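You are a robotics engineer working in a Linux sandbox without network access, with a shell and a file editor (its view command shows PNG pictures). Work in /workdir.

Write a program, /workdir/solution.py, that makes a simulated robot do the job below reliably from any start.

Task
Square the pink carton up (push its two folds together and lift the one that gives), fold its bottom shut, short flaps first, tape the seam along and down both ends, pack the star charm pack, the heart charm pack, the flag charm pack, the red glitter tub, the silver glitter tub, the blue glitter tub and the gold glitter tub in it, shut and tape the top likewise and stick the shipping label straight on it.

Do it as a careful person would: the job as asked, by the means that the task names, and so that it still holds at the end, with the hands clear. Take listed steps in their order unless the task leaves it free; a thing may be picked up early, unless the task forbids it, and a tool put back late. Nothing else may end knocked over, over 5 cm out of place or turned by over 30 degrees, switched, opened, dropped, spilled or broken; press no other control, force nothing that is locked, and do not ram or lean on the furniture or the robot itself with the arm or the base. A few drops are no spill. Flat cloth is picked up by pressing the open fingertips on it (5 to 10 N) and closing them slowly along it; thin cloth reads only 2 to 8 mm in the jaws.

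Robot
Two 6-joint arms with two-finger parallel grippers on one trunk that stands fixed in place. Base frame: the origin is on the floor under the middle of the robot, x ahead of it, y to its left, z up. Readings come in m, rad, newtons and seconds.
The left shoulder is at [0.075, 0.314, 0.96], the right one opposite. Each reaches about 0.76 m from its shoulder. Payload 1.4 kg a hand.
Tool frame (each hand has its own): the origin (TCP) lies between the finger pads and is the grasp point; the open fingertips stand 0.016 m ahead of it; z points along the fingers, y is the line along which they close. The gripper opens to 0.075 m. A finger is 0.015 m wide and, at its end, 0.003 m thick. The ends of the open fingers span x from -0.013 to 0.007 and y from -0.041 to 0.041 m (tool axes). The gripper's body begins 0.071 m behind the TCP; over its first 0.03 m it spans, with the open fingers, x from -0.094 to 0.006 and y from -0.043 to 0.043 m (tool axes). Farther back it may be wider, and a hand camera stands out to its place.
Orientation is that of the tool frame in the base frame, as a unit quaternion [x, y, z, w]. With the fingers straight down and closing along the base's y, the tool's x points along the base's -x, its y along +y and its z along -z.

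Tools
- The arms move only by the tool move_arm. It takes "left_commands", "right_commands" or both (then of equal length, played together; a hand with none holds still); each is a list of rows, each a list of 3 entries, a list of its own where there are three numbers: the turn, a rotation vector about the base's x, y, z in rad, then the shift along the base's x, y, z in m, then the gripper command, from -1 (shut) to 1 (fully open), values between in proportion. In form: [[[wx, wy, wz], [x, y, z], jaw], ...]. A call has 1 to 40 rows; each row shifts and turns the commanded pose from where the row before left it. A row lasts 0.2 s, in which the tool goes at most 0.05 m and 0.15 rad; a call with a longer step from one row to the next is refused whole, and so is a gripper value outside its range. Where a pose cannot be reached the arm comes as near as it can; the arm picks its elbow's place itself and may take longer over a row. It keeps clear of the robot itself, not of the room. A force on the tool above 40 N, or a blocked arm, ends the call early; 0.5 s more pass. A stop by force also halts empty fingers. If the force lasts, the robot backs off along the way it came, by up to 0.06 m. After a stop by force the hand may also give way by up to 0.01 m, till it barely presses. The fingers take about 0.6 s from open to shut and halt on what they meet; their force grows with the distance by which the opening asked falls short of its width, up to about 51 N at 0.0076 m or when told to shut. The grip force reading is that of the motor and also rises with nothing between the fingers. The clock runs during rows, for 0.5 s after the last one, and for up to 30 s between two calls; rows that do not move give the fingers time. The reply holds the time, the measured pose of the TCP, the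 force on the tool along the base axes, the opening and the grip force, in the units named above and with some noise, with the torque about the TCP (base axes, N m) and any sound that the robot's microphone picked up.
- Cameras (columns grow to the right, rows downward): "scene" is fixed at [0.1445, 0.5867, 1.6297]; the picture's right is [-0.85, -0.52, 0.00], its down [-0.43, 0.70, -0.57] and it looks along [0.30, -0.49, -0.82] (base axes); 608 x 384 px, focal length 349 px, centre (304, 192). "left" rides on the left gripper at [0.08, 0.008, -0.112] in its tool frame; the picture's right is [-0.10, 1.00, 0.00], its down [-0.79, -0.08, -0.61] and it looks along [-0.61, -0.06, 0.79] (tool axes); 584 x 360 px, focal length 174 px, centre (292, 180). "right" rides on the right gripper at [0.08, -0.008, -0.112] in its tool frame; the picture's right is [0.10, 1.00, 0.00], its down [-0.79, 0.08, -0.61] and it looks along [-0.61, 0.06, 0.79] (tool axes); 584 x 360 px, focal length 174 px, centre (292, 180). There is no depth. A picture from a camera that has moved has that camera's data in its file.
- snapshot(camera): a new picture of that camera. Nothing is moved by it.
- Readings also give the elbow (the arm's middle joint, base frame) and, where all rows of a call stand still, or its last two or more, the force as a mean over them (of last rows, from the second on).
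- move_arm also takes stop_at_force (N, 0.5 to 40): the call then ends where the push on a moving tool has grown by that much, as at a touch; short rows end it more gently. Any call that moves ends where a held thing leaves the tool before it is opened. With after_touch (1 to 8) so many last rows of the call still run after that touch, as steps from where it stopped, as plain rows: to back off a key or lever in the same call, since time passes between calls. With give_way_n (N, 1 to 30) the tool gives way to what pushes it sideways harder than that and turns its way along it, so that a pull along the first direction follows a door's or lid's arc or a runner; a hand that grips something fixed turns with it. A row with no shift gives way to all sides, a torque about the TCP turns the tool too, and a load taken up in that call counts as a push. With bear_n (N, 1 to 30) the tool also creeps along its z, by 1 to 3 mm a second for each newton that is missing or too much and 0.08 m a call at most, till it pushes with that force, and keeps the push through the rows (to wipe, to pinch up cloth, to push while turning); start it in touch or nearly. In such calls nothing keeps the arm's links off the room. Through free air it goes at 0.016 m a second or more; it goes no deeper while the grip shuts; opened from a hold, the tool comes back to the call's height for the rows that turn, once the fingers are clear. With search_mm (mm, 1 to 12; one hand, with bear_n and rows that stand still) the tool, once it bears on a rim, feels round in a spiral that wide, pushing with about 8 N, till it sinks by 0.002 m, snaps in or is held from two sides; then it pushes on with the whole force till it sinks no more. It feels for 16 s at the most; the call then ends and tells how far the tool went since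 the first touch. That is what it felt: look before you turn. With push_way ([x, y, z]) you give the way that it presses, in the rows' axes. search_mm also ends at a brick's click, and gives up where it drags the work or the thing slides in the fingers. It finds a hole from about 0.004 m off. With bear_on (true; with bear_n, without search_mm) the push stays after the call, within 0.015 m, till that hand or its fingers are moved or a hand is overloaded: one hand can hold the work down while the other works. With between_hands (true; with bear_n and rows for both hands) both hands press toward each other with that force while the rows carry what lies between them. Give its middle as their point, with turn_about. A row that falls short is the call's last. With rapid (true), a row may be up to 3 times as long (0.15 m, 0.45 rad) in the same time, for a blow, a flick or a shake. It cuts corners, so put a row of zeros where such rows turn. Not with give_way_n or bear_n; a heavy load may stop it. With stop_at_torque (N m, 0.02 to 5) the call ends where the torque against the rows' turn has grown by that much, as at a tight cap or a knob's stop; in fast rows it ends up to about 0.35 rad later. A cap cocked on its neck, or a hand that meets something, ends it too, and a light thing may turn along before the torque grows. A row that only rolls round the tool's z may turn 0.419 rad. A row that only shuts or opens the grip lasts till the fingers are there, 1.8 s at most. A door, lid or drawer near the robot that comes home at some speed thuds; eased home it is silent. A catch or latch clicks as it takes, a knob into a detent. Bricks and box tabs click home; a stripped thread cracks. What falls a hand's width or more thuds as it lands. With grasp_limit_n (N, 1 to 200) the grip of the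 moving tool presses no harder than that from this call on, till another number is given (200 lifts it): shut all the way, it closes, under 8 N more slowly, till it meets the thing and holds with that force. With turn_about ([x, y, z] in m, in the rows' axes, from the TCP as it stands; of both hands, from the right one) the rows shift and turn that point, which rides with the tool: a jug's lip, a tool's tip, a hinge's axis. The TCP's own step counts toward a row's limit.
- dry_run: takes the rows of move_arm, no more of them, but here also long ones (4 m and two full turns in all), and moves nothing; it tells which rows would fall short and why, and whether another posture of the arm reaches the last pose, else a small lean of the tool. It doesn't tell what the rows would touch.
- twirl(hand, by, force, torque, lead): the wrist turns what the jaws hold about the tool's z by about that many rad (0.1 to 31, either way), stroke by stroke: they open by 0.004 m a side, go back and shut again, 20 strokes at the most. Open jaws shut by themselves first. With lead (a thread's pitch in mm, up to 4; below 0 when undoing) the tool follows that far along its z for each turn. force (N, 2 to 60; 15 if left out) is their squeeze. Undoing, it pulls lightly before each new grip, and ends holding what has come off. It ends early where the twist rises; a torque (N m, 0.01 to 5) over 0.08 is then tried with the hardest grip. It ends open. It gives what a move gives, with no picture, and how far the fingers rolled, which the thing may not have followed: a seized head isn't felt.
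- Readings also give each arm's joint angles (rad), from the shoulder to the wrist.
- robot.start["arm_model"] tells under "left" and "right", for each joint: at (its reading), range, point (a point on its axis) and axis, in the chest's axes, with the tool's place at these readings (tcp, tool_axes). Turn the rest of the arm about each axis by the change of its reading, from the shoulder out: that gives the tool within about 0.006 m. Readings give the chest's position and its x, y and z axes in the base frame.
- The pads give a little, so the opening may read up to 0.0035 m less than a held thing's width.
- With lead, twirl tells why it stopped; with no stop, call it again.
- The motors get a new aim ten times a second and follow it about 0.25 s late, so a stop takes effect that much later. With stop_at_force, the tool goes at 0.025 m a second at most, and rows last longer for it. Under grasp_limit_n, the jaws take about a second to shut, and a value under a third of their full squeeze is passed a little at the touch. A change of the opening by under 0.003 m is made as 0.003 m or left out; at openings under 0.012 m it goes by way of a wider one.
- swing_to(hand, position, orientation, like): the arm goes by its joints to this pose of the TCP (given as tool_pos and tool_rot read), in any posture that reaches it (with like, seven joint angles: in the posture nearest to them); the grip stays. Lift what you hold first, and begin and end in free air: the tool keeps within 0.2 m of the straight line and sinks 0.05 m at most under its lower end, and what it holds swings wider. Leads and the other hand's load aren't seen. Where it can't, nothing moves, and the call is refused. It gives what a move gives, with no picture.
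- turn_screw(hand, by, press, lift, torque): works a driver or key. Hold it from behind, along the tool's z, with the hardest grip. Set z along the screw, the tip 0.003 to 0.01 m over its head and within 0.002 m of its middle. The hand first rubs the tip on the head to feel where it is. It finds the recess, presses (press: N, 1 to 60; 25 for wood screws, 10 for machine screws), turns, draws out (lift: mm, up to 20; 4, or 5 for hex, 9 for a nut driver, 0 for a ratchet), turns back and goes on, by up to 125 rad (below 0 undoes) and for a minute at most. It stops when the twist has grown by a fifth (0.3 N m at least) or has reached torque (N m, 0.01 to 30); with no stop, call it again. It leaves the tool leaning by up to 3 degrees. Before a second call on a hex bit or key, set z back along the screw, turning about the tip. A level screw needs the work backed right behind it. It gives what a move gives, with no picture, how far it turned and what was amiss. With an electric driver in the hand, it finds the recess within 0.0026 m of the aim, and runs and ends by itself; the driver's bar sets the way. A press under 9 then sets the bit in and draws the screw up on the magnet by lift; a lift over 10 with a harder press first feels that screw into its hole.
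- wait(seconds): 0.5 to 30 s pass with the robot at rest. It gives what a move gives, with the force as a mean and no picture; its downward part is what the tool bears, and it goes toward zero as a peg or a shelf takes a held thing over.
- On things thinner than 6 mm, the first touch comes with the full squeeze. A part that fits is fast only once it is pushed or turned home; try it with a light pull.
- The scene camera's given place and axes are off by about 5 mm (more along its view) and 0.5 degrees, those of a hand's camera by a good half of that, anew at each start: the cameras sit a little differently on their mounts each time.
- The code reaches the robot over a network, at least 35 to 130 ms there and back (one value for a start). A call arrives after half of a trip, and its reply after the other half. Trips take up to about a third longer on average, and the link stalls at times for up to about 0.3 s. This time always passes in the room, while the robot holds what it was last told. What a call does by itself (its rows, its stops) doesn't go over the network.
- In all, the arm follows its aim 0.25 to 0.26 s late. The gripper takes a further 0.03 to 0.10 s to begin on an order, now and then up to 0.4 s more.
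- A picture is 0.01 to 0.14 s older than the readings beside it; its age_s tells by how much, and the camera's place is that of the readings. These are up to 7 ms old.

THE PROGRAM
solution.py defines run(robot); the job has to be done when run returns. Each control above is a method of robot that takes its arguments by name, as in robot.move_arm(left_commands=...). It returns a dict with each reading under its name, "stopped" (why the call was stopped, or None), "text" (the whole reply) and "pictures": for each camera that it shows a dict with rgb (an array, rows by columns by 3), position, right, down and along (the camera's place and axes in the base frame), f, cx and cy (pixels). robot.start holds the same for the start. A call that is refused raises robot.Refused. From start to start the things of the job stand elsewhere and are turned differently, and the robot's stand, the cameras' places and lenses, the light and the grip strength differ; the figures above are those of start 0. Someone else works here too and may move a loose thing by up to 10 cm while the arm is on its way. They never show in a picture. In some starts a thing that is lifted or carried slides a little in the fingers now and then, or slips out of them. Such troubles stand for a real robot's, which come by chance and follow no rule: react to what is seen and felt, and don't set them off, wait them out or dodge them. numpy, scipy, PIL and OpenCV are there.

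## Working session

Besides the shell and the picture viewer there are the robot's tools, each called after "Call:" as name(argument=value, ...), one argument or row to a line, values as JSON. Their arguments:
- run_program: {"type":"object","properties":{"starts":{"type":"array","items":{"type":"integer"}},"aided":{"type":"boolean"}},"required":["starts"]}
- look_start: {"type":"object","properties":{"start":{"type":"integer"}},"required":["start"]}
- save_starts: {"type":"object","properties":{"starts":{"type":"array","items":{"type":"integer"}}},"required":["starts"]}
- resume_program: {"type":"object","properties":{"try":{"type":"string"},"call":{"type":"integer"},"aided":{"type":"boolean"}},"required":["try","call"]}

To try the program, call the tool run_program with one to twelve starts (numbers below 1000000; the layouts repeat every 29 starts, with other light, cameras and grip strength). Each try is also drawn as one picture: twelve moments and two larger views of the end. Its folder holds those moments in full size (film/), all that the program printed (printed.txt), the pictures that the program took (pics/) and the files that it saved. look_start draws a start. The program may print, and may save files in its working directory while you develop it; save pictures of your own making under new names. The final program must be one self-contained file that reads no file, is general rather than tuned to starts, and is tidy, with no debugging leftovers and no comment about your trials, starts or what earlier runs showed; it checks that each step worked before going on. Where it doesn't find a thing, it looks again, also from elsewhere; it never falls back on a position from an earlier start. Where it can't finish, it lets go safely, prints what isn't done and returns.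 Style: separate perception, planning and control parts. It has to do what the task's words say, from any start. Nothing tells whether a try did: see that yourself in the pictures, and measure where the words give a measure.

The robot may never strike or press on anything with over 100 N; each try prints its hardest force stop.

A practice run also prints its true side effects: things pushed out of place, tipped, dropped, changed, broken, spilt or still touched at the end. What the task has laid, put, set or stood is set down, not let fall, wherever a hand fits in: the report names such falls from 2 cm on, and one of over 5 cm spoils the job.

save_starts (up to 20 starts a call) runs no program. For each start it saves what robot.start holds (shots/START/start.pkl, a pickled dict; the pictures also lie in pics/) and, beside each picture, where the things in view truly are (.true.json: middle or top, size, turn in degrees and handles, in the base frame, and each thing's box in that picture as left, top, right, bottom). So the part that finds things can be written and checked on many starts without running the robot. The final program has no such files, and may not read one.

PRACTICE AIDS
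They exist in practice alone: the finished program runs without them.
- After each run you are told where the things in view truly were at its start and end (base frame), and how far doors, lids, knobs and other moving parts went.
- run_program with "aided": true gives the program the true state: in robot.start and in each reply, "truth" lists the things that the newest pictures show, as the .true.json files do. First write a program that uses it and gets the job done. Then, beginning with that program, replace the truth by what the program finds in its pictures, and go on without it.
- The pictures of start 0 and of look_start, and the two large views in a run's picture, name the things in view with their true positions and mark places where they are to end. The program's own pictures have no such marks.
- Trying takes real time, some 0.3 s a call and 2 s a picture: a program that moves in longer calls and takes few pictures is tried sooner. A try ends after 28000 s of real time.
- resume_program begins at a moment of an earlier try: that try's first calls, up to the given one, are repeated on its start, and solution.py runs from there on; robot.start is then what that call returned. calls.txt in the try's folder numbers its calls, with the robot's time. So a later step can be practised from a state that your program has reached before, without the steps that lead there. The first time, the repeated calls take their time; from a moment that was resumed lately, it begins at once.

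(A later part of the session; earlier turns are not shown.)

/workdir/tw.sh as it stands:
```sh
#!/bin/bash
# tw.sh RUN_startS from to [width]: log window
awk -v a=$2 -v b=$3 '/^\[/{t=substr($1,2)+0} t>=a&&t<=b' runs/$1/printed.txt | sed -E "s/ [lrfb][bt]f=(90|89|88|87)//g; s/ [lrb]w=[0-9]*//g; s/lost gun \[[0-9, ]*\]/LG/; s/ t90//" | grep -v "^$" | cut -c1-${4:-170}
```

```bash
cd /workdir; cat prog/j_folds.py; grep -n "SLANT\|def bench\|def apart" prog/*.py; grep -n "def bench" -A8 prog/b_things.py prog/f_poses.py
```

```text
from i_carry import *

# ---------------------------------------------------------------------------------------------------------------------
# Control: squaring the carton up, standing it and folding its flaps
# ---------------------------------------------------------------------------------------------------------------------


class Folder(Worker):
    """Works on the open carton. Short flaps are folded while it stands ACROSS the table, long ones at a SLANT."""

    def slide(self, goal):
        """Draws the flat carton over the table under the fingertips of both hands."""
        rig, carton = self.rig, self.scene.carton
        self.go({hand: sliding(carton, hand, 0.06) for hand in HANDS}, SHUT)
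        rig.track({hand: sliding(carton, hand, 0.012) for hand in HANDS}, speed=0.1)
        rig.move({hand: (sliding(carton, hand), -5 * Z) for hand in HANDS}, speed=0.04)
        self.scene.becoming = (goal,)
        for share in (0.3, 0.65, 1.0):
            rig.track({hand: (sliding(partway(carton, goal, share), hand), -5 * Z) for hand in HANDS}, speed=0.06)
        rig.relax()
        rig.move({hand: sliding(goal, hand, 0.05) for hand in HANDS}, speed=0.1)
        self.eyes.carton(goal, lean=0)

    def squeeze(self, folds, left):
        """Pushes the flat carton's right fold till the left one is felt to meet the planted left fingers; returns their pose."""
        rig, across = self.rig, folds.across
        right = shifted(rig.aim("right"), (rig.lag("right")[2] + 0.003) * Z + 0.022 * across)
        rig.move({"left": (left, -8 * Z), "right": [shifted(right, 0.002 * Z - 0.02 * across), right]}, speed=0.05)
        for _ in range(4):
            rig.move({"left": (left, -8 * (across + Z)), "right": (right, 8 * across)}, speed=0.05, hold=1)
            ahead = rig.lag("right") @ across
            if ahead < 0.004:
                break
            right = shifted(right, (ahead + 0.003) * across)
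        left = rig.pose("left")
        folds.feel(rig.pose("right"))
        expect(abs(folds.hinge[0] + LONG / 2) < 0.036, "the fingers missed the carton's folds")
        rig.move({"left": (left, -20 * across - 10 * Z), "right": folds.lifting(2)}, speed=0.05)
        return left

    def square(self):
        if abs(self.scene.carton.lean) < 20:
            return
        if self.scene.carton.lean > 80 and apart(goal := squaring_place(self.scene), self.scene.carton):
            self.slide(goal)
        rig, carton = self.rig, self.scene.carton
        self.scene.becoming = tuple(replace(carton, lean=lean) for lean in (6.0, 35.0, 62.0))
        folds = Folds(carton)
        left, right = folds.left(), folds.right()
        angles = [angle for angle in (7, 12, 20, 30, 45, 60, 75, 90, 100) if angle > 90 - carton.lean]
        flat = carton.lean > 80
        ready = shifted(right, HOVER) if flat else folds.lifting(90 - carton.lean, 0.05)[0]
        rig.move({"left": SHUT, "right": jaw_for(Folds.CRADLE)})
        self.go({"left": shifted(left, HOVER), "right": ready})
        self.eyes.check_unmoved(*HANDS)
        down = {"left": left, "right": right} if flat else {"left": left}
        rig.track({hand: shifted(T, 0.022 * Z) for hand, T in down.items()}, speed=0.12)
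        rig.move({hand: shifted(T, 0.01 * Z) for hand, T in down.items()}, speed=0.04)
        expect(rig.touch_down(down, 0.024), "the fingers don't meet the table")
        left, inward = rig.pose("left"), -folds.across
        if flat:
            left = self.squeeze(folds, left)
        for first in range(0, len(angles), 2):
            lifts = [folds.lifting(angle) for angle in angles[first:first + 2]]
            rig.move({"left": [(left, -(push @ inward) * inward - 8 * Z) for _, push in lifts], "right": lifts}, speed=0.1)
        rig.move({"right": folds.lifting(108)})
        rig.relax("left")
        rig.move({"left": [shifted(left, 0.012 * (Z - inward)), shifted(left, 0.08 * (Z - inward))]})
        rig.move({"right": [folds.lifting(angle) for angle in (120, 129, 135)]}, speed=0.1)
        rig.move({"right": [folds.lifting(120), folds.lifting(100)[0], shifted(folds.lifting(85)[0], 0.035 * (Z + inward))]}, speed=0.15)
        expect(abs(self.eyes.carton(replace(carton, lean=6.0), lean=15).lean) < 20, "the carton did not stay square")

    def stand(self):
        """Stands the lying carton up by a flap of the end that faces the robot."""
        rig, lying = self.rig, self.scene.carton
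        if lying.standing:
            return
        before, around, bent = upper_flap_grip(lying)
        self.go({"left": REST["left"], "right": before}, OPEN)
        self.eyes.check_unmoved("right")
        rig.track({"right": around}, speed=0.1)
        rig.move({"right": [(blend(around, bent, 0.5), 0.0), (bent, SHUT)]}, speed=0.04)
        self.grip("right", SHUT, 0.0005, 0.008, "the carton's flap")
        rig.relax("right")
        goal = self.scene.stood(lying)
        self.scene.becoming = goal, replace(goal, place=lying.place), replace(lying, place=goal.place)
        raised, over, down = shifted(bent, 0.1 * Z), standing_grip(goal, 17, 0.03, 0.055), standing_grip(goal, 15, 0, 0.005)
        rig.move({"right": raised}, speed=0.12)
        rig.track({"right": [frame((raised[:3, 3] + over[:3, 3]) / 2 + [-0.03, 0, 0.04], pointing(0, 30, -10)), over]})
        rig.move({"right": down}, speed=0.04, hold=1)
        self.let_go("right", 0.0, backed(down, 0.04))
        self.eyes.carton(goal, lean=12, loose=SIDES)

    def draw_back(self):
        """Draws the standing carton back to where it was stood, by the flap at the right hand's side."""
        rig, carton = self.rig, self.scene.carton
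        stood = self.scene.stood(carton)
        goal = replace(carton, place=stood.place, yaw=stood.yaw)

        def pose(share, rise):
            return standing_grip(partway(carton, goal, share), -carton.angle("right"), 0, rise)

        self.go({"left": REST["left"], "right": backed(pose(0, 0.005), 0.055)}, 0.0)
        rig.track({"right": pose(0, 0.005)}, speed=0.1)
        self.grip("right", SHUT, 0.0005, 0.008, "the long flap")
        self.scene.becoming = (goal,)
        for share in (0.3, 0.65, 1, 1):
            rig.track({"right": pose(share, 0.008)}, speed=0.07, turn=0.4)
        self.let_go("right", 0.0, backed(pose(1, 0.005), 0.055))
        self.eyes.carton(goal, loose=goal.loose())

    def ramp_down(self, side):
        """Starts a short flap off, bearing on it so steeply that the open carton neither slides nor folds flat."""
        rig, carton = self.rig, self.scene.carton
        start = max(0.0, carton.angle(side))
        ready = shifted(ramping(carton, side, start), 0.012 * Z + 0.004 * hinge_axes(carton, side)[0])
        self.go({"right": shifted(ready, 0.015 * Z)}, SHUT)
        rig.track({"right": ready})
        for angle in (12, 24, 35, 44, 52):
            rig.move({"right": (ramping(carton, side, max(angle, start)), -4 * Z)})
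            rig.correct("right", gain=0.5)
        rig.relax("right")
        rig.move({"right": [ramping(carton, side, 35, 0.002), shifted(ramping(carton, side, 20, 0.006), 0.03 * Z)]}, speed=0.12)
        self.eyes.carton(carton.folded(**{side: 28.0}), loose=(side,))

    def fold_short_flaps(self):
        """Bends both short flaps far inward at once, so that they stay nearly shut."""
        rig, carton = self.rig, self.scene.carton
        if not carton.floored and min(carton.angle("near"), carton.angle("far")) < 18:
            for side in ("far", "near"):
                self.go({"left": REST["left"]})
                self.ramp_down(side)
            carton = self.scene.carton
        starts = dict(zip(HANDS, (carton.angle("near"), carton.angle("far"))))
        self.scene.becoming = (carton.folded(near=65, far=65),)
        self.go({hand: overbending(carton, hand, starts[hand], 0.035) for hand in HANDS}, SHUT)
        rig.track({hand: overbending(carton, hand, starts[hand], 0.012) for hand in HANDS})
        for angle in (-15, 0, 15, 30, 45, 60, 75, 90, 105, 120, 132, 140)[:-1 if carton.floored else None]:
            if angle > min(starts.values()):
                rig.track({hand: overbending(carton, hand, max(angle, starts[hand] + 5)) for hand in HANDS})
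        rig.relax()
        rig.move({hand: [overbending(carton, hand, *at) for at in ((115, 0.002), (80, 0.006), (50, 0.02), (20, 0.03))] for hand in HANDS},
                 speed=0.12)
        carton = self.eyes.carton(carton.folded(near=66, far=66), loose=SIDES)
        expect(min(carton.angle("near"), carton.angle("far")) > 52, "a short flap sprang back")

    def tuck(self, grip):
        """Bends the gripped left flap in over the short ones while the right hand holds these down."""
        rig, carton = self.rig, self.scene.carton
        start = carton.angle("near")
        rig.track({"right": between_flaps(carton, start, 0.01)}, speed=0.12)
        for angle in (75, 88, 100, 100):
            rig.track({"right": (between_flaps(carton, max(angle, start)), -0.22 * max(angle - start, 0) * Z)}, speed=0.05)
        expect(rig.lag("right")[2] < 0.008, "the short flaps don't go down")
        for angle in (15, 30, 45):
            rig.track({"left": (grip.pose(carton, max(angle, carton.angle("left"))), -0.05 * angle * Z)})
        rig.relax("right")
        rig.move({"right": [between_flaps(carton, 100, 0.03), between_flaps(carton, 100, 0.14)]}, speed=0.15)
        self.go({"right": vantage("right", carton, self.scene.solids())})
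        for angle in (58, 70):
            rig.track({"left": (grip.pose(carton, angle), -0.08 * angle * Z)})
        rig.relax("left")
        rig.move({"left": grip.pose(carton, 38)})

    def start_long_flap(self):
        """Gets the left flap in over the short ones, which it then holds by itself, and draws the carton to its slant by it."""
        if not FlapGrip(self.scene.carton).within_reach:
            self.draw_back()
        rig, carton = self.rig, self.scene.carton
        goal = replace(carton, place=self.scene.bench(), yaw=SLANT - 3).folded(left=32, near=86, far=86)
        start, grip = carton.angle("left"), FlapGrip(carton)
        tucked = carton.loose() == HANDS and start > 22
        if tucked and abs(carton.yaw - goal.yaw) < 9:
            return
        right = vantage("right", carton, self.scene.solids()) if tucked else between_flaps(carton, 100, 0.14)
        self.go({"left": grip.pose(carton, start, 0.06)}, 0.2)
        self.go({"right": right}, OPEN)
        self.eyes.check_unmoved(*HANDS)
        rig.track({"left": grip.pose(carton, start)}, speed=0.1)
        rig.move({"left": grip.pose(carton, start)})
        self.grip("left", SHUT, 0.0005, 0.008, "the long flap")
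        self.scene.becoming = replace(carton, flaps=goal.flaps), goal
        if not tucked:
            self.tuck(grip)
        for share in (0, 0.3, 0.65, 1, 1):
            rig.track({"left": shifted(grip.pose(partway(carton, goal, share), 38), 0.003 * Z)}, speed=0.07, turn=0.4)
        self.let_go("left", -0.3, grip.pose(goal, 38, 0.06))
        carton = self.eyes.carton(goal, loose=HANDS)
        expect(carton.angle("left") > 22, "the long flap did not go in over the short ones")
        expect(abs(carton.yaw - goal.yaw) < 9, "the carton did not turn")

    def fold_long_flaps(self):
        """Presses both long flaps shut at once, from opposite sides; they then stay half shut."""
        rig, carton = self.rig, self.scene.carton
        starts = {side: carton.angle(side) - 3 for side in HANDS}
        self.scene.becoming = (carton.folded(left=42, right=42),)
        self.go({side: pressing(carton, side, starts[side], 0.035, 0.02) for side in HANDS}, SHUT)
        rig.track({side: pressing(carton, side, starts[side], 0.012) for side in HANDS})
        for left, against in ((38, 12), (48, 16), (60, 16), (74, 15), (86, 12), (93, 12)):
            angles = left, min(starts["right"] + against, 9)
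            rig.track({side: (pressing(carton, side, max(angle, starts[side])), flap_push(carton, side, angle, starts[side]))
                       for side, angle in zip(HANDS, angles)})
        for angle in (10, 24, 40, 56, 70, 82, 93):
            push = flap_push(carton, "right", angle, starts["right"])
            rig.move({"left": (pressing(carton, "left", 93), -10 * Z - 0.6 * push * [1, 1, 0]),
                      "right": (pressing(carton, "right", max(angle, starts["right"])), push)})
            rig.correct("right")
        rig.relax()
        rig.move({side: [pressing(carton, side, *at) for at in ((70, 0.003), (48, 0.012), (35, 0.035))] for side in HANDS}, speed=0.1)
        carton = self.eyes.carton(carton.folded(left=42, right=42, near=88, far=88), loose=HANDS)
        expect(min(carton.angle("left"), carton.angle("right")) > 34, "a long flap sprang back")

    def hold_shut(self):
        """Shuts both long flaps with the left fingers, which stay on them."""
        rig, carton = self.rig, self.scene.carton
        start = min(carton.angle("left"), carton.angle("right"), 80)
        self.go({"left": astride(carton, start, 0.04)[0]}, OPEN)
        rig.track({"left": astride(carton, start, 0.008)[0]}, speed=0.1)
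        for angle in (55, 68, 80, 91):
            pose, opening = astride(carton, angle)
            rig.track({"left": (pose, jaw_for(opening), -11 * ramp(angle, start, 90) * Z)}, speed=0.05)
        self.scene.carton, self.scene.becoming = carton.folded(left=90, right=90, near=90, far=90), (carton,)
prog/f_poses.py:23:ACROSS, PACKING, SLANT = -85.0, -78.0, -40.0
prog/f_poses.py:52:    def bench(self):
prog/f_poses.py:445:def apart(carton, other):
prog/j_folds.py:9:    """Works on the open carton. Short flaps are folded while it stands ACROSS the table, long ones at a SLANT."""
prog/j_folds.py:170:        goal = replace(carton, place=self.scene.bench(), yaw=SLANT - 3).folded(left=32, near=86, far=86)
prog/l_tape.py:55:            self.turner.swivel(SLANT - 2)
prog/f_poses.py:52:    def bench(self):
prog/f_poses.py-53-        """The place, within reach of both hands, at which the carton is worked on."""
prog/f_poses.py-54-        return vec(np.clip(self.front + 0.17, 0.445, 0.5), -0.165)
prog/f_poses.py-55-
prog/f_poses.py-56-    def stood(self, carton):
prog/f_poses.py-57-        """The carton as it is to be stood. Without a floor it creeps away and turns a little while its flaps are folded."""
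prog/f_poses.py-58-        place, yaw = (self.bench(), PACKING) if carton.floored else (np.minimum(self.bench(), 0.485), ACROSS + 4.5)
prog/f_poses.py-59-        return Carton(place, yaw, carton.lean, floored=carton.floored).folded(right=-20)
prog/f_poses.py-60-
```

```bash
cd /workdir; grep -n "^def swinging" -A32 prog/f_poses.py; grep -n "^def gun_berth" -A40 prog/f_poses.py;  grep -n "^def retreat" -A14 prog/f_poses.py; grep -n "^def drawn_in" -A14 prog/*.py; grep -n "^class Scene" -A62 prog/b_things.py
```

```text
304:def swinging(scene):
305-    """The arc on which the right hand's shut fingertips best swing the gun's handle round toward the robot, and its merit."""
306-    def behind(point):
307-        def pose(pitch):
308-            return fingertip((*point[:2], TABLE + 0.011), pointing(bearing(point - ARMS["right"].base), pitch))
309-
310-        return pose(least_pitch("right", lambda pitch: hover(pose(pitch)), 26, 0.15))
311-
312-    G, solids, options = scene.gun, scene.solids("table", "gun"), []
313-    hub, nearer = apply(G, Gun.HUB), -np.sign(wrap(bearing(G[:, 0]) + 30))
314-    for (sense, worth), along, angle in itertools.product(((nearer, 1), (-nearer, 0.3)), (-0.12, -0.09), (64, 48, 32)):
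315-        turned = [frame(hub, rot(Z, sense * part)) @ frame(-hub) @ G for part in range(-16, angle + 1, 16)]
316-        arc = [behind(apply(H, (along, Gun.GRIP[1], 0))) for H in turned]
317-        value = min(merit("right", arc + [hover(arc[0])], solids, 0), *(clearance(Gun.spheres(H)[3:], solids) / 0.012 + 0.4 for H in turned[2:]))
318-        options.append((arc, min(value, value * worth * angle / 64)))
319-    return max(options, key=lambda option: option[1])
320-
321-
322-class Tipping:
323-    """How a fallen gun is got nearer to lying right: it is taken by the handle, rolled about that, and let tip over.
324-
325-    `grip` is the tool in the gun's frame, `rest` the pose in which the gun is to end, or None if there is no room for that.
326-    """
327-
328-    OPENING = 0.068
329-
330-    def __init__(self, scene):
331-        roll = Gun.attitude(scene.gun)
332-        *turn, self.after = Gun.TIPPING[roll]
333-        tipped, resting = Gun.lying(*turn), Gun.lying(self.after)
334-        pivot = Gun.HULL[apply(tipped, Gun.HULL)[:, 2].argmin()]
335-        self.lean = inv(resting) @ shifted(tipped, (apply(resting, pivot) - apply(tipped, pivot)) * [1, 1, 0])
336-        self.solids, self.rest = scene.solids("table", "gun"), None
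286:def gun_berth(scene, keep_out, taping):
287-    """A place for the gun out of the way, and if asked for, handy for taking it up for taping; or None."""
288-    def handy(G):
289-        value = gun_merit(G, TAPING, scene)
290-        return value if value < 0.1 else min(value, max(reached(G), 0.25))
291-
292-    reached = link(scene.gun, scene)
293-    return gun_place(scene, keep_out, handy if taping else reached, range(-10, 60, 5))
294-
295-
296-def stopover(goal, scene):
297-    """Where the gun is to be laid next on its way to a pose: there, if one grip will do."""
298-    if best_way(goal, scene)[1] > BRUSHING:
299-        return goal
300-    first, second = link(scene.gun, scene), link(goal, scene)
301-    return gun_place(scene, [], lambda G: min(first(G), second(G)), ALL_ROUND)
302-
303-
304-def swinging(scene):
305-    """The arc on which the right hand's shut fingertips best swing the gun's handle round toward the robot, and its merit."""
306-    def behind(point):
307-        def pose(pitch):
308-            return fingertip((*point[:2], TABLE + 0.011), pointing(bearing(point - ARMS["right"].base), pitch))
309-
310-        return pose(least_pitch("right", lambda pitch: hover(pose(pitch)), 26, 0.15))
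311-
312-    G, solids, options = scene.gun, scene.solids("table", "gun"), []
313-    hub, nearer = apply(G, Gun.HUB), -np.sign(wrap(bearing(G[:, 0]) + 30))
314-    for (sense, worth), along, angle in itertools.product(((nearer, 1), (-nearer, 0.3)), (-0.12, -0.09), (64, 48, 32)):
315-        turned = [frame(hub, rot(Z, sense * part)) @ frame(-hub) @ G for part in range(-16, angle + 1, 16)]
316-        arc = [behind(apply(H, (along, Gun.GRIP[1], 0))) for H in turned]
317-        value = min(merit("right", arc + [hover(arc[0])], solids, 0), *(clearance(Gun.spheres(H)[3:], solids) / 0.012 + 0.4 for H in turned[2:]))
318-        options.append((arc, min(value, value * worth * angle / 64)))
319-    return max(options, key=lambda option: option[1])
320-
321-
322-class Tipping:
323-    """How a fallen gun is got nearer to lying right: it is taken by the handle, rolled about that, and let tip over.
324-
325-    `grip` is the tool in the gun's frame, `rest` the pose in which the gun is to end, or None if there is no room for that.
326-    """
155:def retreat(hand, T, top):
156-    """Poses that take a hand back from where it works, and up to a height if it reaches that."""
157-    back = first_in_reach(hand, *(shifted(backed(T, 0.025), vec(-nearer, 0, 0.015)) for nearer in (0, 0.015, 0.03)))
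158-    rise = np.clip(top - back[2, 3], 0.03, 0.2)
159-    options = [shifted(backed(back, farther), share * rise * Z) for share in (1, 0.6, 0.3) for farther in (0, 0.04)]
160-    return [pose for pose in (back, next((pose for pose in options if room(hand, pose) > 0.05), back)) if room(hand, pose) > 0] or [T]
161-
162-
163-def opening_for(thing):
164-    return min(max(thing.widths()) + 0.024, 0.075)
165-
166-
167-def hover(T):
168-    """Above a grasp, and for a slanting one somewhat nearer."""
169-    return shifted(T, HOVER - 0.02 * T[:3, 2] * [1, 1, 0])
prog/f_poses.py:149:def drawn_in(hand, T):
prog/f_poses.py-150-    """A pose in free air, brought a little nearer to the shoulder if it is at the very end of the arm's reach."""
prog/f_poses.py-151-    inward = unit(ARMS[hand].base - backed(T, 0.2)[:3, 3])
prog/f_poses.py-152-    return next((pose for pose in (shifted(T, way * inward) for way in (0, 0.006, 0.012, 0.018)) if room(hand, pose) > 0.1), T)
prog/f_poses.py-153-
prog/f_poses.py-154-
prog/f_poses.py-155-def retreat(hand, T, top):
prog/f_poses.py-156-    """Poses that take a hand back from where it works, and up to a height if it reaches that."""
prog/f_poses.py-157-    back = first_in_reach(hand, *(shifted(backed(T, 0.025), vec(-nearer, 0, 0.015)) for nearer in (0, 0.015, 0.03)))
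prog/f_poses.py-158-    rise = np.clip(top - back[2, 3], 0.03, 0.2)
prog/f_poses.py-159-    options = [shifted(backed(back, farther), share * rise * Z) for share in (1, 0.6, 0.3) for farther in (0, 0.04)]
prog/f_poses.py-160-    return [pose for pose in (back, next((pose for pose in options if room(hand, pose) > 0.05), back)) if room(hand, pose) > 0] or [T]
prog/f_poses.py-161-
prog/f_poses.py-162-
prog/f_poses.py-163-def opening_for(thing):
```

```bash
cd /workdir; sed -n 20,148p prog/f_poses.py; sed -n 228,286p prog/f_poses.py; grep -n "^class Gun" -A52 prog/b_things.py
```

```text
UNSURVEYED = FURNITURE + [Solid(frame(), (0.2, -1, 0), (1, 1, 0.83)), Solid(frame(), (0.6, -0.6, 0), (1, 0.1, 1.05))]
HOVER = 0.07 * Z
BRUSHING = -0.6
ACROSS, PACKING, SLANT = -85.0, -78.0, -40.0


@dataclass
class Scene:
    """What is known of the table. `goods` holds what stands on it; `gun` is None while it is in the hand.

    `home` is where the gun belongs, `becoming` holds the other shapes that the carton may have while it is being
    worked on, and `decoys` what was taken for goods but is out of all reach.
    """

    carton: Carton
    goods: dict
    gun: np.ndarray
    home: np.ndarray
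    label: Thing
    front: float
    side: float
    clutter: list
    packed: tuple = ()
    becoming: tuple = ()
    decoys: tuple = ()

    def solids(self, *without):
        """All obstacles but the named ones."""
        named = {"table": [TABLE_TOP], "carton": [self.carton.solid()], "gun": [] if self.gun is None else Gun.solids(self.gun)}
        named.update((kind, [thing.solid()]) for kind, thing in self.goods.items())
        return STAND + self.clutter + [solid for name in named if name not in without for solid in named[name]]

    def bench(self):
        """The place, within reach of both hands, at which the carton is worked on."""
        return vec(np.clip(self.front + 0.17, 0.445, 0.5), -0.165)

    def stood(self, carton):
        """The carton as it is to be stood. Without a floor it creeps away and turns a little while its flaps are folded."""
        place, yaw = (self.bench(), PACKING) if carton.floored else (np.minimum(self.bench(), 0.485), ACROSS + 4.5)
        return Carton(place, yaw, carton.lean, floored=carton.floored).folded(right=-20)

    def handover(self):
        """The place beside the carton at which the left hand sets goods down for the right one."""
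        return vec(max(0.38, self.front + 0.06), 0.085)

    def working_room(self):
        """What the carton sweeps as it is turned round and over."""
        return [Solid(upright(self.bench(), 0), (-x, -y, 0), (x, y, 0.2)) for x, y in ((0.15, 0.13), (0.09, 0.165))]

    def recognise(self, thing):
        """Notes one of the goods, which may so far have been taken for clutter."""
        self.goods[thing.kind] = thing
        self.clutter = [solid for solid in self.clutter
                        if solid.distance(vec(*thing.place, TABLE + 0.02)) > 0 or (solid.high - solid.low).max() > 0.105]

    def missing(self):
        return [kind for kind in GOODS if kind not in self.goods and kind not in self.packed]


def room(hand, *poses):
    return min(ARMS[hand].solve(T)[1] for T in poses)


def spheres_at(hand, T, opening, load=()):
    return balls(hand, ARMS[hand].solve(T)[0], opening, load)


def swept(hand, poses, opening):
    """Boxes round those parts of a hand that come down among the things on the table."""
    low = [ball for T in poses for ball in spheres_at(hand, T, opening) if ball[2] - ball[3] < TABLE + 0.075]
    return [Solid(frame(ball[:3]), -ball[3] - vec(0, 0, 0.012), (ball[3], ball[3], 0.1)) for ball in low]


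def fingertips(T, opening):
    """Small obstacles that keep the fingertips from where they are in a pose."""
    return [Solid(T @ frame(TIP + side * opening / 2 * Y), [-0.002] * 3, [0.002] * 3) for side in (1, -1)]


def merit(hand, poses, solids, opening, enough=0.012):
    """How comfortable poses are: 1 when they are well within reach and clear of the solids, under 0 when they are not.

    Down to BRUSHING, only the generous wrapping of the hand is in the way, not the hand itself.
    """
    reach = room(hand, *poses) / 0.25 - 0.2
    if reach < 0:
        return reach - 10
    free = min(clearance(spheres_at(hand, T, opening), solids) for T in poses) / enough + 0.4
    return min(reach, 1) * np.interp(free, [0, 1, 2.5], [0, 0.93, 1]) if free > 0 else free


def eye(target, distance, R):
    """The pose in which a hand's camera sees a point from a distance, clear of its own fingers."""
    return frame(np.asarray(target) - R @ (vec(0.08, 0, -0.112) + distance * vec(-sin(12), 0, cos(12))), R)


def vantage(hand, carton, solids):
    """A pose from which a hand sees the whole carton from its own side."""
    target = np.vstack(carton.parts()).mean(0)
    options = [eye(target, distance, pointing(-SIDE[hand] * yaw, pitch))
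               for distance in (0.38, 0.42, 0.34) for pitch in (35, 45, 25) for yaw in (60, 50, 70, 40)]
    return max(options, key=lambda T: merit(hand, [T], solids, 0.075, 0.02))


def past_far_end(carton, solids):
    """A pose from which the right hand sees the far wall of the shut carton."""
    target = apply(carton.frame(), (LONG / 2 + 0.08, 0, -0.03))
    options = [eye(target, distance, pointing(yaw, pitch, -20)) for yaw in (90, 80, 70) for distance in (0.21, 0.25) for pitch in (35, 45, 25)]
    return max(options, key=lambda T: min(merit("right", [T], solids, 0.075, 0.02), 0.8))


def overhead(place, solids):
    """The hand, and its pose, that sees a place on the table best from nearly straight above."""
    options = [(hand, eye(vec(*place, TABLE), 0.25, pointing(-SIDE[hand] * yaw, pitch)))
               for pitch in (12, 22, 32, 42) for hand in HANDS for yaw in (15, 45, -15, -35)]
    return max(options, key=lambda option: min(merit(option[0], option[1:], solids, 0.075), 0.6))


def over_carton(hand, carton, solids):
    """A pose from which a hand sees the floor of the open carton."""
    options = [eye(vec(*carton.place, TABLE), distance, pointing(-SIDE[hand] * yaw, pitch))
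               for distance in (0.38, 0.35) for pitch in (5, 12, 20) for yaw in (12, 40, 70)]
    return max(options, key=lambda T: merit(hand, [T], solids, 0.075))


def first_in_reach(hand, *poses):
    """The first of the poses that a hand reaches with some room, else the one that it comes nearest to."""
    return max(poses, key=lambda T: min(room(hand, T), 0.08))




def free_places(thing, scene, wanted, keep_out):
    """Places on the table with room round them, from the nearest to the one wanted on."""
    places = grid((scene.front + 0.06, -0.1), (scene.front + 0.37, scene.side - 0.045), TABLE + 0.02, 0.015).reshape(-1, 3)
    size = footprint(thing)[0, 3]
    free = np.min([solid.distance(places) for solid in scene.solids("table", thing.kind)], 0) - size
    allowed = np.min([solid.distance(places) for solid in keep_out], 0) > size + 0.008
    cost = np.linalg.norm(places[:, :2] - wanted, axis=1) + 10 * (0.03 - free).clip(0)
    return [places[k, :2] for k in np.argsort(cost) if allowed[k] and free[k] > 0.01][:80]


# Ways of taking the gun, as a turn about the roll's axis and a pitch. For taping the camera is over the roll.
TAPING = (180, -28)
WAYS = ((0, 15), (0, 28), (0, 0), (0, 42), (0, 51), TAPING, (180, -10), (180, 15))
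ALL_ROUND = range(0, 360, 15)


def gun_grip(way):
    """The tool in the gun's frame."""
    return frame(Gun.GRIP, pointing(*way))


def gun_merit(G, way, scene):
    T = G @ gun_grip(way)
    return merit("right", [T, hover(T)], scene.solids("table", "gun"), 0.06)


def best_way(goal, scene):
    """The most comfortable way to carry the gun to a pose in one go, and its merit."""
    return max(((way, min(gun_merit(G, way, scene) for G in (scene.gun, goal))) for way in WAYS), key=lambda option: option[1])


def link(G, scene):
    """A judge of how comfortably the gun is carried between this pose and another."""
    merits = {way: gun_merit(G, way, scene) for way in WAYS}
    merits[max(merits, key=merits.get)] = 1.0
    return lambda other: max(min(here, gun_merit(other, way, scene)) for way, here in merits.items() if here > 0.1)


def gun_place(scene, keep_out, judge, yaws, roll=0):
    """The pose on the table, out of the way and not far from where the gun lies, that a judge likes best; or None."""
    dispenser = Solid(upright((scene.front + 0.27, scene.home[1, 3] - 0.15), 0), (0, -1, 0), (1, 0, 0.1))
    lying = frame(-Gun.GRIP * [1, 1, 0]) @ Gun.lying(roll)
    poses = np.array([upright((scene.front + x, y), yaw) @ lying
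                      for x, y, yaw in itertools.product(np.arange(0.03, 0.2, 0.02), np.arange(-0.8, -0.42, 0.02), yaws)])
    spheres = np.array([Gun.spheres(G) for G in poses])
    solids, bearing_parts = scene.solids("table", "gun") + keep_out + [dispenser], spheres[:, :None if roll else 4]
    free = np.min([(solid.distance(spheres[..., :3]) - spheres[..., 3]).min(1) for solid in solids], 0)
    on_table = (bearing_parts[..., 0] > scene.front + 0.025).all(1) & (bearing_parts[..., 1] > -0.81).all(1)
    worths = on_table * np.minimum(free / 0.03, 1 - 0.3 * np.linalg.norm(poses[:, :3, 3] - scene.gun[:3, 3], axis=1))
    best = 0.1, None
    for k in np.argsort(-worths):
        if worths[k] > 1.05 * best[0]:
            best = max(best, (worths[k] * judge(poses[k]), poses[k]), key=lambda option: option[0])
    return best[1]


def gun_berth(scene, keep_out, taping):
203:class Gun:
204-    """The tape gun in its own frame: x from the handle toward the roller, z along the roll's axis, up as it should lie.
205-
206-    `ATTITUDES` gives its pitch for each roll about the handle at which it may come to rest after a fall. `TIPPING` gives
207-    the roll and pitch in which it is let go to get it nearer to lying right, and the roll at which it then rests.
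208-    """
209-
210-    WEIGHT, WIDTH, THICKNESS = 3.6, 0.023, 0.032
211-    HUB, ROLLER, BALANCE, GRIP = vec(0.038, 0.011, 0), vec(0.1435, -0.0525, 0), vec(0.03, 0, 0), vec(-0.055, -0.017, -0.006)
212-    BALLS = np.array([(0.036, 0.0115, 0, 0.058), (0.135, -0.045, 0, 0.034), (0.09, -0.02, 0, 0.04),
213-                      *[(x, -0.017, 0, 0.02) for x in (-0.05, -0.08, -0.11, -0.14)]])
214-    ROLL, CORE = drum(HUB, 0.054, -0.027, 0.023), drum(HUB, 0.0365, 0.0225, 0.0228)
215-    HANDLE = np.vstack([block((-0.152, -0.017 - y, -z), (-0.024, -0.017 + y, z)) for y, z in ((0.011, 0.01), (0.005, 0.016))])
216-    PLATE = np.array([(x, y, -0.029) for x, y in ((-0.035, -0.035), (-0.035, 0.022), (0.07, 0.022), (0.149, -0.049), (0.142, -0.061))])
217-    HULL = np.vstack([ROLL, HANDLE, PLATE, drum(ROLLER, 0.01, -0.027, 0.025)])
218-    ATTITUDES = {0: 0.0, 180: 4.0, -90: 21.5, 90: 6.7}
219-    TIPPING = {180: (-95, 6.0, -90), -90: (-40, 0.0, 0), 90: (40, 3.0, 0)}
220-
221-    @classmethod
222-    def lying(cls, roll, pitch=None):
223-        """Its pose where it touches a level top, in a frame on that top."""
224-        R = rot(Y, -(cls.ATTITUDES[roll] if pitch is None else pitch)) @ rot(X, roll)
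225-        return frame(-(cls.HULL @ R[2]).min() * Z, R)
226-
227-    @classmethod
228-    def attitude(cls, G):
229-        return max(cls.ATTITUDES, key=lambda roll: G[2, 1] * sin(roll) + G[2, 2] * cos(roll))
230-
231-    @classmethod
232-    def parts(cls, G):
233-        core = cls.CORE - 0.049 * Z * (G[2, 2] < -0.5)
234-        return {"orange": [apply(G, cls.ROLL)], "blue": [apply(G, core), apply(G, cls.HANDLE)]}
235-
236-    @classmethod
237-    def spheres(cls, G):
238-        return np.column_stack([apply(G, cls.BALLS[:, :3]), cls.BALLS[:, 3]])
239-
240-    @staticmethod
241-    def solids(G):
242-        """Its roll, its nose and its handle."""
243-        return [Solid(G, (-0.016, -0.04, -0.029), (0.088, 0.063, 0.029)), Solid(G, (0.08, -0.063, -0.029), (0.154, 0, 0.029)),
244-                Solid(G, (-0.153, -0.029, -0.029), (0.0, -0.005, 0.017))]
```

```bash
cd /workdir; grep -n "^def find_clutter" -A40 prog/d_finders.py; grep -n "TROUBLE" runs/064_start31/printed.txt runs/064_start40/printed.txt | cut -c1-200; ./tw.sh 064_start31 395 470 170 | cut -c1-170 | grep -v "pack \[\|tub \[" | head -50
```

```text
271:def find_clutter(views, front, side, known):
272-    """Boxes round what stands on the table besides the known solids."""
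273-    plan = Plan(views, *TABLE_AREA, TABLE, 0.004)
274-    cover = np.minimum(plan.layer("not table"), Plan(views, *TABLE_AREA, TABLE + 0.05, plan.step).layer("not table"))
275-    taken = (cv2.blur(cover, (3, 3)) > 0.4) & (abs(plan.points[..., 0] - front - 0.225) < 0.205) & (plan.points[..., 1] < side)
276-    for solid in known:
277-        taken &= solid.distance(plan.points) > 0.012 + min(0.06, 1.1 * (solid.corners()[:, 2].max() - TABLE))
278-    taken = cv2.morphologyEx(np.uint8(taken), cv2.MORPH_CLOSE, np.ones((3, 3)))
279-    count, labels = cv2.connectedComponents(cv2.morphologyEx(taken, cv2.MORPH_OPEN, np.ones((5, 5))))
280-    solids = []
281-    for blob in (plan.points[labels == label] for label in range(1, count)):
282-        low, size = blob.min(0), np.ptp(blob, axis=0)
283-        if size[1] > 0.3 and low[0] > front + 0.3:
284-            solids.append(Solid(frame(low, rot(Y, 18)), (0, 0, 0), (0.1, size[1], 0.31)))
285-        elif len(blob) > 80:
286-            solids.append(Solid(frame(low), (0, 0, 0), size + (0.075 if low[1] > 0 else 0.1) * Z))
287-    return solids
runs/064_start31/printed.txt:228:## TROUBLE call 327 t=358 tape the bottom: the arm was stopped: stopped in row 5 (right hand): the held thing left the tool; the commanded pose is now the measured ['t
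runs/064_start40/printed.txt:203:## TROUBLE call 325 t=340 tape the bottom: the arm was stopped: stopped in row 26 (right hand): the held thing left the tool; the commanded pose is now the measure ['t
runs/064_start40/printed.txt:488:## TROUBLE call 722 t=771 pack 3 of the goods: the flag charm pack can't be reached ['pack:54', 'stow:59', 'take:69', 'expect:18']
runs/064_start40/printed.txt:571:## TROUBLE call 821 t=924 pack 5 of the goods: the arm was stopped: stopped in row 8 (left hand): the held thing left the tool; the commanded pose is now the measured 
[396] descend:27 r(247,-862,769) e(0,-2,-2) F(1,-2,1) w0 | C(507,-92,866) y142 bbf=44 fbf=51
[396] descend:31 r(246,-861,763) e(0,-1,-2) F(2,-9,1) w0 | C(507,-92,866) y142 bbf=44 fbf=51
[398] swing:312 r(225,-836,763) e(1,-2,-3) F(3,-7,-1) w0 | C(507,-92,866) y142 bbf=44 fbf=51
[399] swing:312 r(210,-799,763) e(-1,3,-2) F(1,-6,0) w0 | C(507,-92,866) y142 bbf=44 fbf=51
[400] swing:312 r(205,-769,765) e(-1,-1,0) F(2,-6,-2) w0 | C(507,-92,866) y142 bbf=44 fbf=51
[402] swing:312 r(210,-735,766) e(-1,-1,0) F(0,-4,-1) w0 | C(507,-92,866) y142 bbf=44 fbf=51
[403] swing:312 r(225,-704,766) e(0,-1,1) F(0,-4,0) w0 | C(507,-92,866) y142 bbf=44 fbf=51
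[404] let_go:41 r(224,-704,766) e(0,-1,0) F(-2,2,0) w0 | C(507,-92,866) y142 bbf=44 fbf=51
[406] let_go:42 r(217,-711,834) e(1,-4,-2) F(0,0,-2) w0 | C(507,-92,866) y142 bbf=44 fbf=51
   LG (295,-726,786) y-37 roll 90 true [0.3, -0.728, 0.781] y-34.0 t95
   LG (299,-726,786) y-34 roll 90 true [0.3, -0.728, 0.781] y-34.0 t95
   gun [76] (284,-718,786) y-34 d(-17,3,1) err(-16,10,5) 0.5
   gun [77] (283,-717,786) y-34 d(-1,0,0) err(-17,11,5) 0.4
[434] descend:25 r(231,-675,784) e(0,6,-2) F(-1,2,3) w69 | C(507,-92,866) y142 bbf=44 fbf=51
[435] descend:27 r(237,-685,766) e(0,0,0) F(-2,2,3) w69 | C(507,-92,866) y142 bbf=44 fbf=51
[436] descend:31 r(238,-686,762) e(1,-1,1) F(0,1,4) w69 | C(507,-92,866) y142 bbf=44 fbf=51
[437] grip:35 r(238,-688,763) e(1,-3,1) F(-3,4,5) w34 | C(507,-92,866) y142 bbf=44 fbf=51
[438] take:222 r(238,-690,802) e(2,-5,1) F(0,-1,-8) w34 G(-15,13,10) R(359,-547,-120) dG(1,0,-3) Rt(377,-546,-139) | C(507,-92,866) y142 bbf=44 fbf=51
[443] lower:259 r(266,-706,792) e(-1,1,-2) F(0,4,0) w34 G(-21,6,6) R(331,-415,-142) dG(0,-1,-4) Rt(356,-414,-153) | C(507,-92,866) y142 bbf=44 fbf=51
[445] lower:261 r(269,-708,787) e(3,-1,5) F(-1,3,2) w34 G(-20,5,6) R(333,-411,-142) dG(0,-1,-3) Rt(356,-409,-152) | C(507,-92,866) y142 bbf=44 fbf=51
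[446] lower:264 r(270,-707,786) e(3,0,4) F(1,-3,-1) w34 G(-20,5,6) R(333,-411,-142) dG(1,-1,-3) Rt(356,-409,-153) | C(507,-92,866) y142 bbf=44 fbf=51
[448] let_go:41 r(269,-706,786) e(3,1,4) F(0,0,0) w68 | C(507,-92,866) y142 bbf=44 fbf=51
[450] let_go:42 r(247,-688,839) e(3,-3,-2) F(0,0,-2) w68 | C(507,-92,866) y142 bbf=44 fbf=51
   LG (336,-674,769) y18 roll 0 true [0.337, -0.672, 0.769] y18.0 t0
   LG (337,-673,769) y18 roll 0 true [0.337, -0.672, 0.769] y18.0 t0
   gun [83] (342,-669,769) y18 d(6,2,0) err(5,3,0) -0.1
```

```bash
cd /workdir; ./tw.sh 064_start31 340 397 190 | cut -c1-190 | grep -v "pack \[\|tub \[" | head -30; ls runs/064_start31/ck_* | head -12; cat t63.py | head -40
```

```text
[350] descend:25 r(258,-719,789) e(-1,1,1) F(-2,3,1) w60 | C(507,-92,866) y142 bbf=44 fbf=51
[351] descend:27 r(263,-719,770) e(0,0,2) F(-1,1,4) w60 | C(507,-92,866) y142 bbf=44 fbf=51
[352] descend:31 r(263,-721,762) e(0,-2,-1) F(-2,4,4) w60 | C(507,-92,866) y142 bbf=44 fbf=51
[354] grip:35 r(264,-722,762) e(1,-3,-1) F(-1,-4,3) w22 | C(507,-92,866) y142 bbf=44 fbf=51
[355] take:222 r(262,-724,795) e(-1,-5,-8) F(1,-1,-7) w22 G(-4,-1,-1) R(342,-439,-119) dG(1,-4,0) Rt(345,-436,-109) | C(507,-92,866) y142 bbf=44 fbf=51
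      ! {'stopped': 'stopped in row 5 (right hand): the held thing left the tool; the commanded pose is now the measured one', 'stopped in row 5 (right hand)': 'the held thing le
## TROUBLE call 327 t=358 tape the bottom: the arm was stopped: stopped in row 5 (right hand): the held thing left the tool; the commanded pose is now the measured ['tape:133', 'lay_strip:10
Trying again: the arm was stopped: stopped in row 5 (right hand): the held thing left the tool; the commanded pose is now the measured one.
[359] back_off:52 l(387,-15,1130) e(3,-2,3) F(-4,3,-4) w0 r(274,-739,1041) e(0,-4,-1) F(0,4,-1) w0 | C(507,-92,866) y142 bbf=44 fbf=51
   carton [60, 61, 62] (459,-150) y-38 l-0 f(56,47,88,88) a0.78 n192 err(-1,2,1) 0.3 | C(507,-92,866) y142 bbf=44 fbf=51
   carton [60, 61, 62] (459,-150) y-38 l-0 f(56,47,88,88) a0.78 n192 err(-1,2,1) 0.3 | C(507,-92,866) y142 bbf=44 fbf=51
   carton [63, 64, 65] (464,-151) y-38 l2 f(63,44,88,88) a0.68 n226 err(7,0,1) -0.2 | C(507,-92,866) y142 bbf=44 fbf=51
   carton [63, 64, 65] (464,-151) y-38 l2 f(63,44,88,88) a0.68 n226 err(7,0,1) -0.2 | C(507,-92,866) y142 bbf=44 fbf=51
   LG (300,-794,786) y31 roll 90 true [0.3, -0.797, 0.78] y31.0 t86
   LG (301,-794,786) y31 roll 90 true [0.3, -0.797, 0.78] y31.0 t86
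[394] descend:25 r(244,-850,785) e(-2,7,-5) F(-4,9,4) w0 | C(507,-92,866) y142 bbf=44 fbf=51
[396] descend:27 r(247,-862,769) e(0,-2,-2) F(1,-2,1) w0 | C(507,-92,866) y142 bbf=44 fbf=51
[396] descend:31 r(246,-861,763) e(0,-1,-2) F(2,-9,1) w0 | C(507,-92,866) y142 bbf=44 fbf=51
runs/064_start31/ck_01_84.40.pkl
runs/064_start31/ck_02_102.20.pkl
runs/064_start31/ck_03_160.50.pkl
runs/064_start31/ck_04_196.80.pkl
runs/064_start31/ck_05_223.30.pkl
runs/064_start31/ck_06_276.90.pkl
runs/064_start31/ck_07_317.70.pkl
runs/064_start31/ck_08_341.00.pkl
runs/064_start31/ck_09_583.00.pkl
runs/064_start31/ck_10_632.20.pkl
runs/064_start31/ck_11_659.20.pkl
runs/064_start31/ck_12_674.40.pkl
import sys; from dry import *
# fallen gun: dry retrieval from random poses
rng=np.random.default_rng(int(sys.argv[1]))
for n in list(W)[int(sys.argv[1])%2::2]:
  for roll in (180,-90,90,0):
    for h in HANDS: ARMS[h].base=Arm(h).base
    r=Fake(n); job=r.job=Job(r); oracle(job,n); job.eyes.survey(); sc=job.eyes.scene
    sc.carton=Carton(sc.bench(),SLANT).folded(left=42,right=42,near=88,far=88); sc.goods={k:g for k,g in sc.goods.items() if g.place[1]>0}
    while True:
        G=upright((sc.front+rng.uniform(0.06,0.25),rng.uniform(-0.7,-0.35)),rng.uniform(-180,180))@Gun.lying(roll)
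        if clearance(Gun.spheres(G),sc.solids('table','gun'))>0.005: break
    job.gunner.berth=sc.gun; sc.gun=None; state=[G]; log=[]
    def lost():
        if sc.gun is not None and state[0] is None: return state[1]
        g=state[0]; state[0]=None; return g
    job.eyes.lost_gun=lost
    def sw(scene):
        arc,v=swinging(scene); G=scene.gun; hub=apply(G,Gun.HUB); a=wrap(bearing(apply(arc[-1],TIP)-hub)-bearing(apply(arc[1],TIP)-hub))
        state[1:]=[frame(hub,rot(Z,a))@frame(-hub)@G]; log.append(f'swing {a:.0f} {v:.2f}'); return arc,v
    sys.modules['i_carry'].swinging=sw
    class TT(Tipping):
        def __init__(s,scene):
            t=time.time(); super().__init__(scene); state[1:]=[s.rest]; log.append(f"{s.hold}" if s.rest is not None else '-')
    sys.modules['i_carry'].Tipping=TT
    r.worst={}; t0=time.time(); t1=r.now['time']
    try: job.gunner.retrieve(sc.working_room()); t2=r.now['time']; job.gunner.put_back(); res=f"ok {t2-t1:.0f}+{r.now['time']-t2:.0f}"
    except Trouble as e: res=f'TROUBLE {e} {[f"{f.name}:{f.lineno}" for f in traceback.extract_tb(e.__traceback__)][1:4]}'
    lim={'room l':0.1,'room r':0.05,'clutter':0.004,'things':-1,'arms':0.012,'carton':0.008}
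    print(n,roll,np.round(G[:2,3],2),round(bearing(G[:,0])),res,f'cpu {time.time()-t0:.0f}',*log,[f'{k} {v:.3f}@{w}' for k,(v,w) in r.worst.items() if v<lim[k]],flush=True)
```

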